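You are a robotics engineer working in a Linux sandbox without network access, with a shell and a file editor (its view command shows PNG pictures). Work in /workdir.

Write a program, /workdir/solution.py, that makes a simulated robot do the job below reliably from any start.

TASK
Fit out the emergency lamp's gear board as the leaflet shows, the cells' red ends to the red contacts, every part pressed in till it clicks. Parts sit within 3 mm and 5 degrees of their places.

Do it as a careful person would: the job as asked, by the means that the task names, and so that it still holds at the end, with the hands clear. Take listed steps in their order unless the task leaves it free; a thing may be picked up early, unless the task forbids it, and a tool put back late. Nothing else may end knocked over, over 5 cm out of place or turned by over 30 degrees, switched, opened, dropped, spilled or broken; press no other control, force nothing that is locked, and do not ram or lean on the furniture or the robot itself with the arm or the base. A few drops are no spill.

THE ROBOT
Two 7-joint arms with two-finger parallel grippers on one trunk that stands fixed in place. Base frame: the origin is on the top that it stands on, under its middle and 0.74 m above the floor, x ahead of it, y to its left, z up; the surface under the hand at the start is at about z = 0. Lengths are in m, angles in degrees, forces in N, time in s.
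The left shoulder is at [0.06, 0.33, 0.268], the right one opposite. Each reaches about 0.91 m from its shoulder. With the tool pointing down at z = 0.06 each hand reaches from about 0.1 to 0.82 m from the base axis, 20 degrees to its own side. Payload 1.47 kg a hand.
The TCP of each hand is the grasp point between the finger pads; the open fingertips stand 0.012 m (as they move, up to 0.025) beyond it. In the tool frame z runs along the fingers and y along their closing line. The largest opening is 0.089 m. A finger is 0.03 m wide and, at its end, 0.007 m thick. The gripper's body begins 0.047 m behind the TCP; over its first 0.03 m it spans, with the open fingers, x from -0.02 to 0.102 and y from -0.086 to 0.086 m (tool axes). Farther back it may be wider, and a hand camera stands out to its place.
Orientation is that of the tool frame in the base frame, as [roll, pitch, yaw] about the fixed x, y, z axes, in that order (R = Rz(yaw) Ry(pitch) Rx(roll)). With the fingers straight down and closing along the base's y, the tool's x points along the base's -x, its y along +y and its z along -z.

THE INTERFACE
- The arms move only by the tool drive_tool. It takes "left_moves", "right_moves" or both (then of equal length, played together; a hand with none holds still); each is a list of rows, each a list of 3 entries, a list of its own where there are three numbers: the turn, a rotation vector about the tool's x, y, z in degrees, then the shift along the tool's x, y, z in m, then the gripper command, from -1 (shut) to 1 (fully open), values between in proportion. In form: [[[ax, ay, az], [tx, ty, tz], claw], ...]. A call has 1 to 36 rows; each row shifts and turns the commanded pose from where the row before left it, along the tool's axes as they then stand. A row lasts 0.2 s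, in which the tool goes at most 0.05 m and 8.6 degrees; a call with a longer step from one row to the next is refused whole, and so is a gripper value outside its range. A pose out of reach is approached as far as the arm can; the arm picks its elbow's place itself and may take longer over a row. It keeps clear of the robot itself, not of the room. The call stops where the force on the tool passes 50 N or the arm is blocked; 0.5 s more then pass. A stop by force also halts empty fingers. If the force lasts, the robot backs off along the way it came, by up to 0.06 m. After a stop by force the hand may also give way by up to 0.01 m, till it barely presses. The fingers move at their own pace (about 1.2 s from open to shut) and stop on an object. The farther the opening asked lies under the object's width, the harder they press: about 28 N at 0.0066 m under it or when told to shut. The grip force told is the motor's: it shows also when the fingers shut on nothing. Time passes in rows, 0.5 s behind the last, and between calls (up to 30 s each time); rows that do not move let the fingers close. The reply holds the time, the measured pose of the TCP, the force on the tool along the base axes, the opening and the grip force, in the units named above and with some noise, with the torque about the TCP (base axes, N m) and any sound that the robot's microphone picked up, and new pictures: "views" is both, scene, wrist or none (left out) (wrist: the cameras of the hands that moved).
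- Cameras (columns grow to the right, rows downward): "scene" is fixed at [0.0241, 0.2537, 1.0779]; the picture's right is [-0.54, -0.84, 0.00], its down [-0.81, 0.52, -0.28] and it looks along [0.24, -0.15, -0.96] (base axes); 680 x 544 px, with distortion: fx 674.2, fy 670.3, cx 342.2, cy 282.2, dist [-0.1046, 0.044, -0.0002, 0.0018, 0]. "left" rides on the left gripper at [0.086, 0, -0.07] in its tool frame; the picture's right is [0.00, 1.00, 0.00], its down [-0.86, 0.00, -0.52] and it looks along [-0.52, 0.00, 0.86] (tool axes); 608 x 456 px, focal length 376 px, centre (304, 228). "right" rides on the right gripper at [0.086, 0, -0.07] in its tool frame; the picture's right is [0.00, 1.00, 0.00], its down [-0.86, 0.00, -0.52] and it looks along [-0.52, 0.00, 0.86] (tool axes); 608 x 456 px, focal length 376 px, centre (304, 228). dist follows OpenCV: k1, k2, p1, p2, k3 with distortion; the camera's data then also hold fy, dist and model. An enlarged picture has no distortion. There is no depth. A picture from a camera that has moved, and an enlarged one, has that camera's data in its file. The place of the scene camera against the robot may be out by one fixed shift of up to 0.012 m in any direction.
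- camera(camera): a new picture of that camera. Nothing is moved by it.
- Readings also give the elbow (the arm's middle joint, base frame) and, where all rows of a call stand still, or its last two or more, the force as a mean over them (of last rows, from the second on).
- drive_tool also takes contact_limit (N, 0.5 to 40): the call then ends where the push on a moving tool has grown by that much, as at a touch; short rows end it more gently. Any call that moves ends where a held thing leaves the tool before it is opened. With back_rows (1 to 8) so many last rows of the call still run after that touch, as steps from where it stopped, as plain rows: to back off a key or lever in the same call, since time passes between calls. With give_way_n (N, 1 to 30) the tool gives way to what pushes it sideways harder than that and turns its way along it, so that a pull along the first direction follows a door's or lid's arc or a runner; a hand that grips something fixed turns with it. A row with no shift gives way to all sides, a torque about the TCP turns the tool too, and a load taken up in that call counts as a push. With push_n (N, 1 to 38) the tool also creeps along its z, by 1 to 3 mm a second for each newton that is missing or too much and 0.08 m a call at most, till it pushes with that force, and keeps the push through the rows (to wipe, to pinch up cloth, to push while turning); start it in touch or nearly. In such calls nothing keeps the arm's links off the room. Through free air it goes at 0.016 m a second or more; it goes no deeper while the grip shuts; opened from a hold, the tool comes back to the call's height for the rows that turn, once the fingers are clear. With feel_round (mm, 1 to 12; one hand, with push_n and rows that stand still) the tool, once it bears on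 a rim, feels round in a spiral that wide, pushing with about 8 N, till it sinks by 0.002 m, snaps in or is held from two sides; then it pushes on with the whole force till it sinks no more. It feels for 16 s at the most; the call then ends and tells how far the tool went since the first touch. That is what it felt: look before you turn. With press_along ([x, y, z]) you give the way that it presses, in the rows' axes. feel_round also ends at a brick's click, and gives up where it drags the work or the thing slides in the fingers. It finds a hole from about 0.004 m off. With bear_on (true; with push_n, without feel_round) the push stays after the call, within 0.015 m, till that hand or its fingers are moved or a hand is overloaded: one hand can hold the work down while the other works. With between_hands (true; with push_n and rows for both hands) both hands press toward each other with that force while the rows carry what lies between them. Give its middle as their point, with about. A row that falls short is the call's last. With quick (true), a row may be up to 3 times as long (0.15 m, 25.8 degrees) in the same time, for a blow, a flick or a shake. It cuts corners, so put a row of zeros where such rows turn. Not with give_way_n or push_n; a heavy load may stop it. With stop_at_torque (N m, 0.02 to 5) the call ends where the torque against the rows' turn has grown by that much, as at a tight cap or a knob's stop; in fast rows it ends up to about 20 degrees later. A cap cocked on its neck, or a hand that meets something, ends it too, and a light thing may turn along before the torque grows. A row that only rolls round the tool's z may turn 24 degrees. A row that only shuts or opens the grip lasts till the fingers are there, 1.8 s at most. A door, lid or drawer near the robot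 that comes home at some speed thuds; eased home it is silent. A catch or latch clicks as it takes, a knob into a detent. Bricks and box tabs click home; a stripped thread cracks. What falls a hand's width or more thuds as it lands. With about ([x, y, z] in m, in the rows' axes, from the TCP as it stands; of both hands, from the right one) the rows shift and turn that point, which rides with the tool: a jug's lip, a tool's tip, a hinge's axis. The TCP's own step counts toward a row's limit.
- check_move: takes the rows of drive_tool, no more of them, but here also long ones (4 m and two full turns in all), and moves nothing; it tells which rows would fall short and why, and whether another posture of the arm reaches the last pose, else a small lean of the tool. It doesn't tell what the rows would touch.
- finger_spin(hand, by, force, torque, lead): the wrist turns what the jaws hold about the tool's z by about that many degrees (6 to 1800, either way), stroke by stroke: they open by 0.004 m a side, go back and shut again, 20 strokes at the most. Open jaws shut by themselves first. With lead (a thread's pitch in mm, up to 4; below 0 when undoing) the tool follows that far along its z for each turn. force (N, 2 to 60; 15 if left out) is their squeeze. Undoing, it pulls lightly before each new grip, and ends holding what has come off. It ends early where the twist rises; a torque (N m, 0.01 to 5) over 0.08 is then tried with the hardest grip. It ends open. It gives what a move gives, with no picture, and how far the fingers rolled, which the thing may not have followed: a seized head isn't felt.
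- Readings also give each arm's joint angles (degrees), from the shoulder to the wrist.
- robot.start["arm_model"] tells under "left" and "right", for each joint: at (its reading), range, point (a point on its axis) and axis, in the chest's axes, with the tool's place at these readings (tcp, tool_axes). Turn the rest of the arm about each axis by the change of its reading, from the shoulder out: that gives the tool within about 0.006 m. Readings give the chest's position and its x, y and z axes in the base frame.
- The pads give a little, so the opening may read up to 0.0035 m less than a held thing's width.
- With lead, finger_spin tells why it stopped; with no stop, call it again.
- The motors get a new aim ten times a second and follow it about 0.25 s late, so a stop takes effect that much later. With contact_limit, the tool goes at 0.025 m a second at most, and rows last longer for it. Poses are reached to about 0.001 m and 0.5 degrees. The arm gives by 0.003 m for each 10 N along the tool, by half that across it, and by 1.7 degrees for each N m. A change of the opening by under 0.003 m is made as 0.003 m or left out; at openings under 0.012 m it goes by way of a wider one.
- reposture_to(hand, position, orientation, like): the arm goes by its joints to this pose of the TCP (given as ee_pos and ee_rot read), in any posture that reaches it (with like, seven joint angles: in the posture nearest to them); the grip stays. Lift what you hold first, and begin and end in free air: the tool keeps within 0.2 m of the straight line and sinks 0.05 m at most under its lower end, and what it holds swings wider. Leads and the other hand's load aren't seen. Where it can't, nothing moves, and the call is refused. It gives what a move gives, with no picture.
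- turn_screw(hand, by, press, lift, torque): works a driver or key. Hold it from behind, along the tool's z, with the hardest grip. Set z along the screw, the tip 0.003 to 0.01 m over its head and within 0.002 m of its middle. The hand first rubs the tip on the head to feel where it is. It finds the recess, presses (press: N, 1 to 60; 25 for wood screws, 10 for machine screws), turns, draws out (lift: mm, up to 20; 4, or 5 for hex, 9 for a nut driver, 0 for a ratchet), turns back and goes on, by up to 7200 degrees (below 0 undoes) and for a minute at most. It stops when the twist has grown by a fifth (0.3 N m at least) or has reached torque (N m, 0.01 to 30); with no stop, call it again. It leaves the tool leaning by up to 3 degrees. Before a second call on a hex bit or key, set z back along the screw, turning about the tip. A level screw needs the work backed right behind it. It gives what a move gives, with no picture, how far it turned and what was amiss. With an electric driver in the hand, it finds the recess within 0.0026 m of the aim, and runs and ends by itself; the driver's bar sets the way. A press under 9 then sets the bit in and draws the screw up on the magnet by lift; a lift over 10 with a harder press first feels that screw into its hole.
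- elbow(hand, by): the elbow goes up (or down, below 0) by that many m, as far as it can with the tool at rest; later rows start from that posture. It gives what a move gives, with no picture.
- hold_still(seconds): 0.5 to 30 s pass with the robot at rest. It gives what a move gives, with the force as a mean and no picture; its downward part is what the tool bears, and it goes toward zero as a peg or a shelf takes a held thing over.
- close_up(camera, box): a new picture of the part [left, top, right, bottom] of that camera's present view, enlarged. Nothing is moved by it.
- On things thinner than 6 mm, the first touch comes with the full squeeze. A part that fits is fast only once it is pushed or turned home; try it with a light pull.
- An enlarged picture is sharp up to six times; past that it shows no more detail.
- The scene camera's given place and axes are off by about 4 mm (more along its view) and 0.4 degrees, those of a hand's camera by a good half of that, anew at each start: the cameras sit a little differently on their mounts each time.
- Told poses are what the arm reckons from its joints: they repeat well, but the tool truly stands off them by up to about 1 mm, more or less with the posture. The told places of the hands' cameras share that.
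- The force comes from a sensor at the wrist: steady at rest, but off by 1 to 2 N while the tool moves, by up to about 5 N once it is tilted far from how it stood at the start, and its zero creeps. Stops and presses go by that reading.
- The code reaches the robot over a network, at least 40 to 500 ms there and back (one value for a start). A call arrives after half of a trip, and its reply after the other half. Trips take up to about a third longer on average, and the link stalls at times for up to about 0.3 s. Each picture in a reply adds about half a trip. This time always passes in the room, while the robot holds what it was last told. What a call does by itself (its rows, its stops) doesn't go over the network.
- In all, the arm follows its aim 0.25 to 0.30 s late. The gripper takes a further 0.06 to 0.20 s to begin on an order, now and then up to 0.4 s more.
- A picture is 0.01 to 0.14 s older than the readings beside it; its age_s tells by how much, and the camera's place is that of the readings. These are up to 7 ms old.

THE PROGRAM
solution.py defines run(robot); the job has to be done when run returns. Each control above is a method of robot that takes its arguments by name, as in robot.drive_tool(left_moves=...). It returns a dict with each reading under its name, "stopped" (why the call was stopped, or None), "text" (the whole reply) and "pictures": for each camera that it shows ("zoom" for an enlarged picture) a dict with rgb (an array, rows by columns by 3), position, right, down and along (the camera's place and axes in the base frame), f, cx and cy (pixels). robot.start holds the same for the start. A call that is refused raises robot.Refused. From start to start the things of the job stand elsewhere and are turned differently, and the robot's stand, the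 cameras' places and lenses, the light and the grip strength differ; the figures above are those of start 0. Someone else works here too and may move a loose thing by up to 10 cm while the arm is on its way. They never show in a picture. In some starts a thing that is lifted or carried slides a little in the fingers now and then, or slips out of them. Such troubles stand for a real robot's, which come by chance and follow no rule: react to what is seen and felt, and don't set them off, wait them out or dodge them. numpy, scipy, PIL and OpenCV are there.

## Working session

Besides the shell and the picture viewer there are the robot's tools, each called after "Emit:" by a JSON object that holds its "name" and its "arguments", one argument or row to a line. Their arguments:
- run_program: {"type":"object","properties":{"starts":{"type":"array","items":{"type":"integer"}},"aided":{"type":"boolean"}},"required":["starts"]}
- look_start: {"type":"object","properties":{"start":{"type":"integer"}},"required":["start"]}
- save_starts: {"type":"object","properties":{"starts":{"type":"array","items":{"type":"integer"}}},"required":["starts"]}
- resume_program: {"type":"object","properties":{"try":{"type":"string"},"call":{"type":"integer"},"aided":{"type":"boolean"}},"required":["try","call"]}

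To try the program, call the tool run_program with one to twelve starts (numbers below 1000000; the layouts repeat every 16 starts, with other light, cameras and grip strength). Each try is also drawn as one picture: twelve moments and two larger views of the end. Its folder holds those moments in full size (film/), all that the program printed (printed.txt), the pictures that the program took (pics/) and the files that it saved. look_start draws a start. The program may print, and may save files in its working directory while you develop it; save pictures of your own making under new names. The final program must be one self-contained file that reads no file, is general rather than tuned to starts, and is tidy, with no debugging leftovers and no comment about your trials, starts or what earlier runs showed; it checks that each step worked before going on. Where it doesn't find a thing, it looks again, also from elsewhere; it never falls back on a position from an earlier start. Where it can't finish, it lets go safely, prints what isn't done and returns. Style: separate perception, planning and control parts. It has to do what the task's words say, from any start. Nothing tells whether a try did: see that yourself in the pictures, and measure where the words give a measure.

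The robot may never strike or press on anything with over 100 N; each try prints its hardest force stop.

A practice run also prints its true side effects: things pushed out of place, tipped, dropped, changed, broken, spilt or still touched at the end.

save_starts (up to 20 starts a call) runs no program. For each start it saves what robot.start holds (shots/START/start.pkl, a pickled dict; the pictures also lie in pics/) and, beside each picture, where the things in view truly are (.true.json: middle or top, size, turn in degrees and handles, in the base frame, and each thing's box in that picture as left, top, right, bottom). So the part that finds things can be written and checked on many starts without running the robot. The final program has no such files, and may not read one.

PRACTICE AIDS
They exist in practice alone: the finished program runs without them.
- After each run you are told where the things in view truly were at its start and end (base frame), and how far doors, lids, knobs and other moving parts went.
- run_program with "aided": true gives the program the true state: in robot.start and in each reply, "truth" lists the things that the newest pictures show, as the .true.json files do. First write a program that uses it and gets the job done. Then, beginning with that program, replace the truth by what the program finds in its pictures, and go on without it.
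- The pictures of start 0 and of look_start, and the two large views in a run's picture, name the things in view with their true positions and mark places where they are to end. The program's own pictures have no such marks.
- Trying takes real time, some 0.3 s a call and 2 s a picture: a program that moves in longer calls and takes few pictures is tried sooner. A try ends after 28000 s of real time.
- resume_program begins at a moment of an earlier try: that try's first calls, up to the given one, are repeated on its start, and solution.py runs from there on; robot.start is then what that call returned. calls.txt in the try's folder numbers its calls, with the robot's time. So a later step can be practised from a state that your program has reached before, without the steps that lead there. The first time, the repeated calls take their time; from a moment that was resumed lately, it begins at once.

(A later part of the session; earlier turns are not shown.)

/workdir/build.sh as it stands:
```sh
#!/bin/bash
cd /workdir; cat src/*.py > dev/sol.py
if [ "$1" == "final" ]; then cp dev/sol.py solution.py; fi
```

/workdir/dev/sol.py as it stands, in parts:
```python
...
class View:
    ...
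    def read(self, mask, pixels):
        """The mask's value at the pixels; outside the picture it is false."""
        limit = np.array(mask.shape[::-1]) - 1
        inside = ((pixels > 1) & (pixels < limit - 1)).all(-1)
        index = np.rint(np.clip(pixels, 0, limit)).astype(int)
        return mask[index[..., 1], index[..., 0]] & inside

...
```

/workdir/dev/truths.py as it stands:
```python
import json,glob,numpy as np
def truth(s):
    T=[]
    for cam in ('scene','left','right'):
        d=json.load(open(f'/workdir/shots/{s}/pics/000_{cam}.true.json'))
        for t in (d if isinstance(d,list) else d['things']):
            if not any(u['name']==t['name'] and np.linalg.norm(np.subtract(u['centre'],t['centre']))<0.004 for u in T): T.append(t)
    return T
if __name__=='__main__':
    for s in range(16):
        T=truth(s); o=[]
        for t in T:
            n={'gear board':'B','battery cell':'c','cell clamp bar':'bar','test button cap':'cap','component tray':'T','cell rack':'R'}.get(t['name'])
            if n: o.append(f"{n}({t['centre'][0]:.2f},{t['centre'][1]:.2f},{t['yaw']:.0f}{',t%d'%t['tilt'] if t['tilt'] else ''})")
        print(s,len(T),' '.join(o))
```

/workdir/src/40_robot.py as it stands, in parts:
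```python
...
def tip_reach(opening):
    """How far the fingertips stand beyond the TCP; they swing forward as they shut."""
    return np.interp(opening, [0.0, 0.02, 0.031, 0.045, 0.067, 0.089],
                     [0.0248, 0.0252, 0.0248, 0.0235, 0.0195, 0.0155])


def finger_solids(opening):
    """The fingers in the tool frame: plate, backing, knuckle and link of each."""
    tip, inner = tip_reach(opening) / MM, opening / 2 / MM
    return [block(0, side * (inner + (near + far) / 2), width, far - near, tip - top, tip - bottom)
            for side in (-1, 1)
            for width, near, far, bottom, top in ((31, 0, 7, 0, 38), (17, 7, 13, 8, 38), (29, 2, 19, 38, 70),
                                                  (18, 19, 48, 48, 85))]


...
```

View /workdir/pics/a.png

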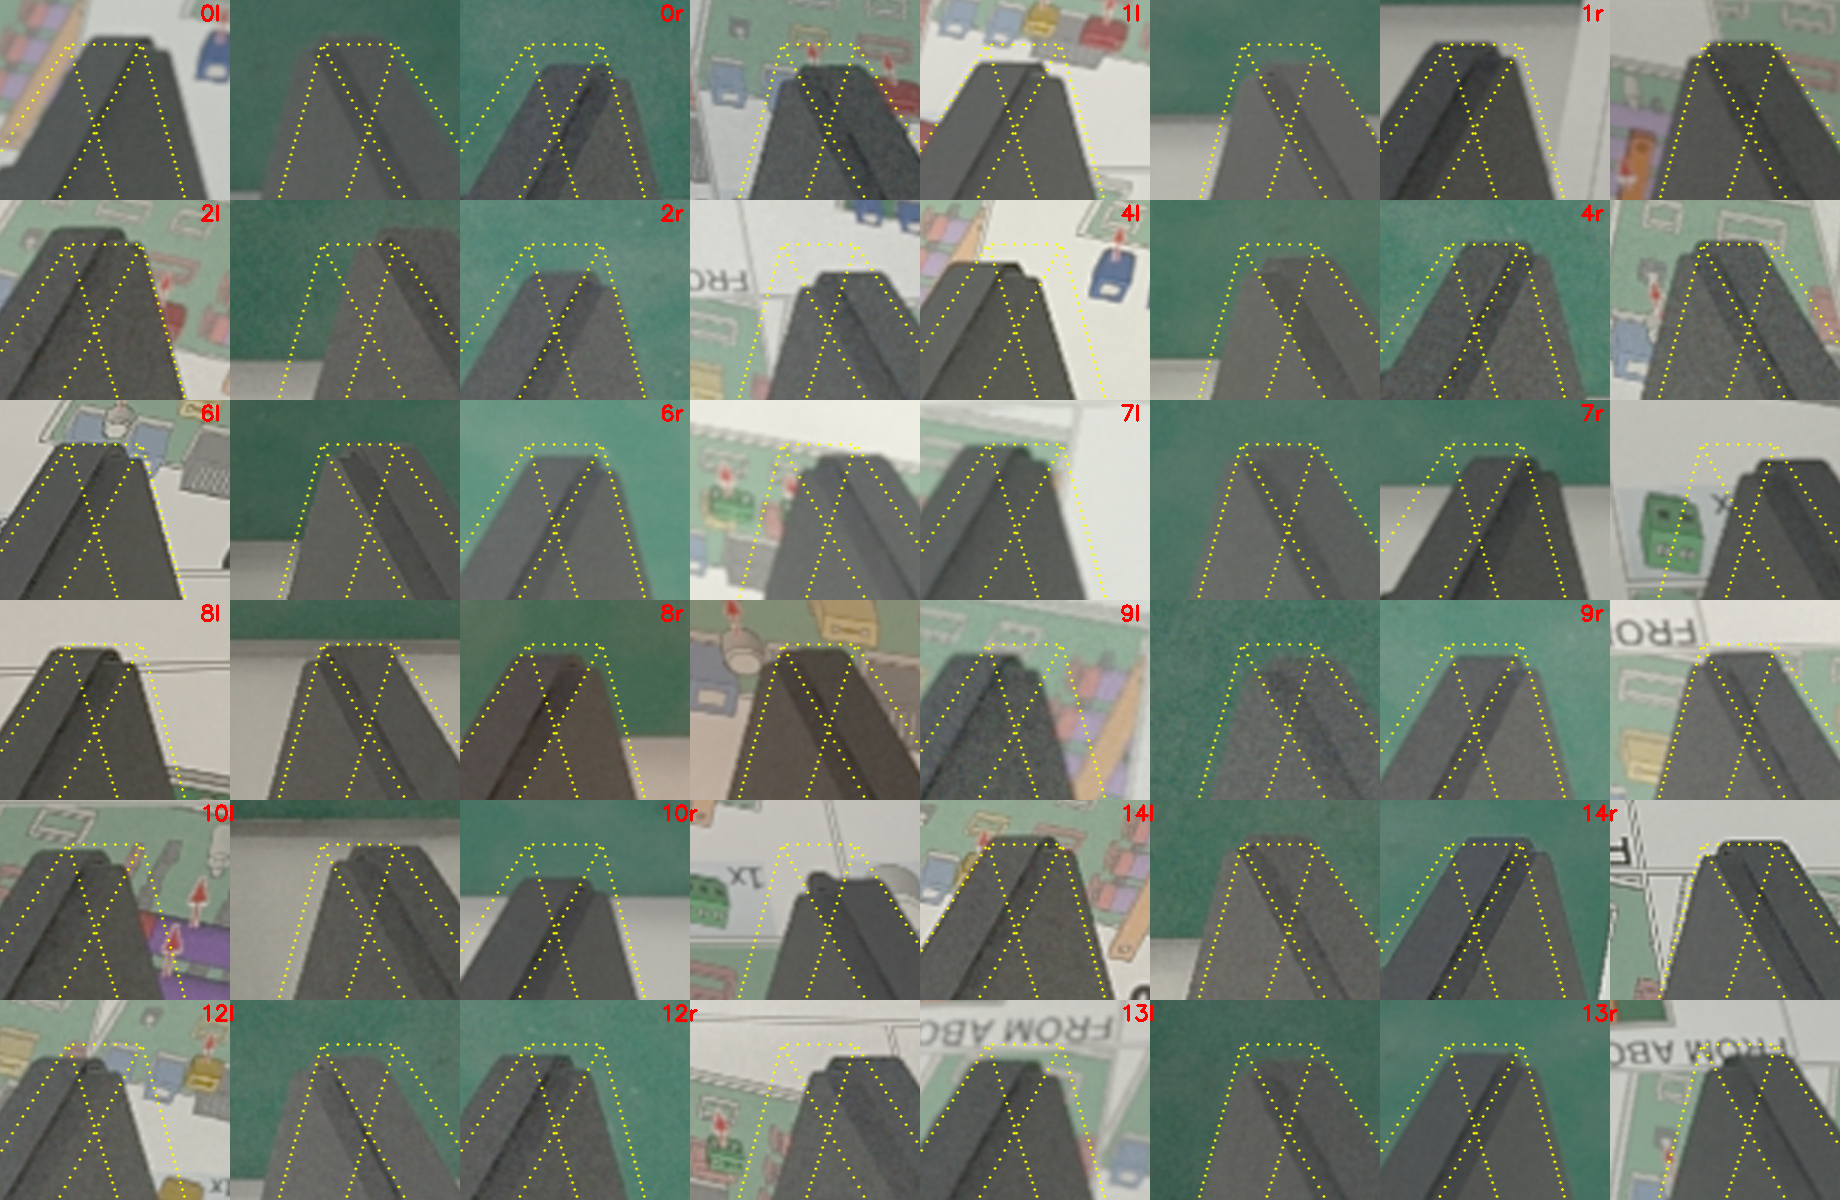

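```bash
cd /workdir; python - <<'E'
s=open('src/40_robot.py').read()
old=s[s.index("    return np.interp(opening"):s.index("def finger_solids")]
s=s.replace(old,"    return np.sqrt(0.055 ** 2 - (opening / 2 - 0.009) ** 2) - 0.030\n\n\n")
open('src/40_robot.py','w').write(s)
E
./build.sh; python dev/truths.py; cat dev/ortho.py; python - <<'E'
import sys; sys.path.insert(0,'/workdir/dev')
from truths import *
for t in truth(6): print(t)
E
```

```text
0 16 B(0.28,0.15,-32) c(0.53,0.35,45) c(0.46,0.43,-81) c(0.20,0.36,-148,t5) bar(0.10,0.49,-109) cap(0.26,0.53,-151) R(0.29,0.35,-93)
1 16 B(0.16,0.10,86) c(0.42,0.41,-126) c(0.38,0.26,-4) c(0.38,0.05,84) bar(0.34,0.44,-151) cap(0.20,0.42,-56) R(0.26,0.32,-90)
2 16 B(0.21,0.07,135) c(0.43,0.07,-62) c(0.48,0.32,75,t166) c(0.46,0.20,133) bar(0.24,0.52,53) cap(0.31,0.41,15) R(0.32,0.31,-93) T(0.28,-0.28,-82)
3 16 B(0.28,-0.07,116) c(0.26,0.17,-24) c(0.13,0.23,-143) c(0.42,0.13,178) bar(0.33,0.25,-86) cap(0.07,0.07,157) R(0.30,0.17,-92)
4 16 B(0.34,0.06,-89) c(0.16,0.04,90) c(0.46,0.27,9) c(0.46,0.43,19) bar(0.27,0.38,-61) cap(0.15,0.31,6) T(0.28,-0.24,-102)
5 16 B(0.26,-0.06,82) c(0.42,0.02,80) c(0.48,0.31,162) c(0.21,0.14,-4,t4) bar(0.21,0.28,-59) cap(0.44,0.09,176)
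6 16 B(0.33,0.12,-100) c(0.12,0.17,-150) c(0.27,0.39,-99,t7) c(0.39,0.52,129) bar(0.42,0.34,-171) cap(0.42,0.59,134) T(0.30,-0.20,-63) R(0.24,0.41,-72)
7 16 B(0.34,-0.03,-10) c(0.10,0.13,-141) c(0.32,0.33,3) c(0.16,0.22,45) bar(0.34,0.43,119) cap(0.17,0.02,148) R(0.31,0.17,-90)
8 16 B(0.28,0.04,-106) c(0.19,0.29,-132,t17) c(0.24,0.51,-26) c(0.09,0.11,-99) bar(0.47,0.39,-90) cap(0.42,0.14,15) R(0.33,0.26,-91)
9 15 B(0.21,0.08,-172) c(0.43,0.00,-145) c(0.48,0.24,-66) bar(0.42,0.12,-51) T(0.30,-0.27,-124) R(0.31,0.27,-90)
10 16 B(0.20,-0.01,96) c(0.39,-0.08,91) c(0.47,0.13,113) c(0.33,0.08,127) bar(0.34,0.37,38) cap(0.24,0.29,-91) T(0.25,-0.31,-98)
11 16 B(0.17,-0.08,94) c(0.23,0.44,-1) c(0.36,0.41,-84) c(0.31,-0.01,-27) bar(0.43,0.29,-102) R(0.31,0.17,-90) T(0.29,-0.41,-76)
12 16 B(0.20,-0.06,64) c(0.41,-0.00,-177,t2) c(0.39,-0.10,-175) c(0.36,0.03,-23,t180) bar(0.36,0.36,-9) cap(0.12,0.26,3) T(0.30,-0.36,-83) R(0.32,0.15,-92)
13 16 B(0.30,0.04,103) c(0.37,0.34,79,t5) c(0.10,0.21,83) c(0.46,0.10,90) bar(0.36,0.42,90) cap(0.30,0.36,107) R(0.39,0.28,-102)
14 16 B(0.38,0.03,-96) c(0.47,0.23,-12) c(0.08,0.19,-67) c(0.18,0.02,-2) bar(0.47,0.34,-93) cap(0.31,0.43,9) T(0.33,-0.26,-92)
15 16 B(0.20,0.16,7) c(0.43,0.44,-81) c(0.30,0.30,3) c(0.36,0.58,26) bar(0.16,0.53,-106) cap(0.41,0.26,78) T(0.34,-0.12,-93)
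import pickle, numpy as np, cv2
def project(p,P):
    d=P-p['position']; z=d@p['along']; x=(d@p['right'])/z; y=(d@p['down'])/z
    if p.get('dist') is not None:
        k1,k2,p1,p2,k3=p['dist']; r2=x*x+y*y; g=1+k1*r2+k2*r2**2+k3*r2**3
        x,y=x*g+2*p1*x*y+p2*(r2+2*x*x), y*g+p1*(r2+2*y*y)+2*p2*x*y
    u=p['cx']+p['f']*x; v=p['cy']+p.get('fy',p['f'])*y
    u[z<=0]=-1
    return u,v
if __name__=='__main__':
    ims=[]
    res=0.005
    xs=np.arange(0.9,-0.4,-res); ys=np.arange(1.0,-0.7,-res)
    X,Y=np.meshgrid(xs,ys,indexing='ij'); P=np.stack([X,Y,0*X],-1)
    for s in range(16):
        d=pickle.load(open(f'shots/{s}/start.pkl','rb')); p=d['pictures']['scene']
        u,v=project(p,P)
        im=cv2.remap(p['rgb'][:,:,::-1].copy(),u.astype('f4'),v.astype('f4'),cv2.INTER_LINEAR)
        for y in (0.5,0.6,0.7,0.8): im[::4,int((1.0-y)/res)]=(0,255,255)
        for x in (0.6,0.7,0,-0.1): im[int((0.9-x)/res),::4]=(0,255,255)
        cv2.putText(im,str(s),(5,20),0,0.7,(0,0,255),2)
        ims.append(im); print(s,d['left_elbow'],d['right_elbow'])
    cv2.imwrite('pics/a.png',np.vstack([np.hstack(ims[i*4:i*4+4]) for i in range(4)]))
{'name': 'gear board', 'centre': [0.327, 0.125, 0.022], 'size': [0.244, 0.136, 0.043], 'yaw': -100.0, 'tilt': 0, 'foot_top_z': [0.0, 0.043], 'box': [307, 254, 437, 362]}
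{'name': 'charger module', 'centre': [0.387, -0.206, 0.019], 'size': [0.052, 0.024, 0.03], 'yaw': -63.0, 'tilt': 0, 'foot_top_z': [0.004, 0.034], 'box': [516, 369, 551, 397]}
{'name': 'plug-in relay', 'centre': [0.335, -0.104, 0.019], 'size': [0.02, 0.017, 0.03], 'yaw': -62.0, 'tilt': 0, 'foot_top_z': [0.004, 0.034], 'box': [460, 357, 475, 375]}
{'name': 'plug-in relay', 'centre': [0.336, -0.26, 0.019], 'size': [0.02, 0.017, 0.03], 'yaw': -65.0, 'tilt': 0, 'foot_top_z': [0.004, 0.034], 'box': [535, 411, 552, 431]}
{'name': 'mains fuse', 'centre': [0.277, -0.14, 0.016], 'size': [0.032, 0.014, 0.023], 'yaw': -61.0, 'tilt': 0, 'foot_top_z': [0.004, 0.027], 'box': [452, 391, 474, 408]}
{'name': 'battery fuse', 'centre': [0.249, -0.235, 0.016], 'size': [0.022, 0.014, 0.023], 'yaw': -66.0, 'tilt': 0, 'foot_top_z': [0.004, 0.027], 'box': [491, 437, 508, 453]}
{'name': 'medium terminal block', 'centre': [0.306, -0.202, 0.015], 'size': [0.024, 0.016, 0.022], 'yaw': -68.0, 'tilt': 0, 'foot_top_z': [0.004, 0.026], 'box': [494, 402, 512, 420]}
{'name': 'wide terminal block', 'centre': [0.215, -0.172, 0.015], 'size': [0.032, 0.016, 0.022], 'yaw': -58.0, 'tilt': 0, 'foot_top_z': [0.004, 0.026], 'box': [443, 426, 465, 443]}
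{'name': 'battery cell', 'centre': [0.115, 0.175, 0.009], 'size': [0.065, 0.018, 0.018], 'yaw': -150.0, 'tilt': 0, 'foot_top_z': [0.0, 0.018], 'box': [257, 332, 279, 365]}
{'name': 'battery cell', 'centre': [0.271, 0.387, 0.013], 'size': [0.065, 0.018, 0.018], 'yaw': -99.0, 'tilt': 7, 'foot_top_z': [0.003, 0.023], 'box': [250, 237, 273, 260]}
{'name': 'battery cell', 'centre': [0.393, 0.518, 0.009], 'size': [0.065, 0.018, 0.018], 'yaw': 129.0, 'tilt': 0, 'foot_top_z': [0.0, 0.018], 'box': [254, 193, 283, 202]}
{'name': 'cell clamp bar', 'centre': [0.416, 0.337, 0.005], 'size': [0.016, 0.128, 0.009], 'yaw': -171.0, 'tilt': 0, 'foot_top_z': [0.0, 0.009], 'box': [304, 217, 354, 246]}
{'name': 'test button cap', 'centre': [0.417, 0.593, 0.007], 'size': [0.016, 0.016, 0.014], 'yaw': 134.0, 'tilt': 0, 'foot_top_z': [0.0, 0.014], 'box': [252, 176, 260, 184]}
{'name': 'component tray', 'centre': [0.305, -0.198, 0.006], 'size': [0.24, 0.23, 0.012], 'yaw': -63.0, 'tilt': 0, 'foot_top_z': [0.0, 0.012], 'box': [414, 344, 578, 472]}
{'name': 'leaflet', 'centre': [0.582, 0.109, 0.133], 'size': [0.42, 0.193, 0.265], 'yaw': -90.0, 'tilt': 0, 'foot_top_z': [0.0, 0.265], 'box': [357, 92, 567, 326]}
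{'name': 'cell rack', 'centre': [0.241, 0.413, 0.005], 'size': [0.09, 0.15, 0.01], 'yaw': -72.0, 'tilt': 0, 'foot_top_z': [0.0, 0.01], 'box': [209, 226, 281, 283]}
```

```bash
cd /workdir; python dev/ortho.py > /dev/null; python - <<'E'
import cv2
im=cv2.imread('/workdir/pics/a.png'); cv2.imwrite('/workdir/pics/a.png',cv2.resize(im,None,fx=1.4,fy=1.4))
E
```

```text
(no output)
```

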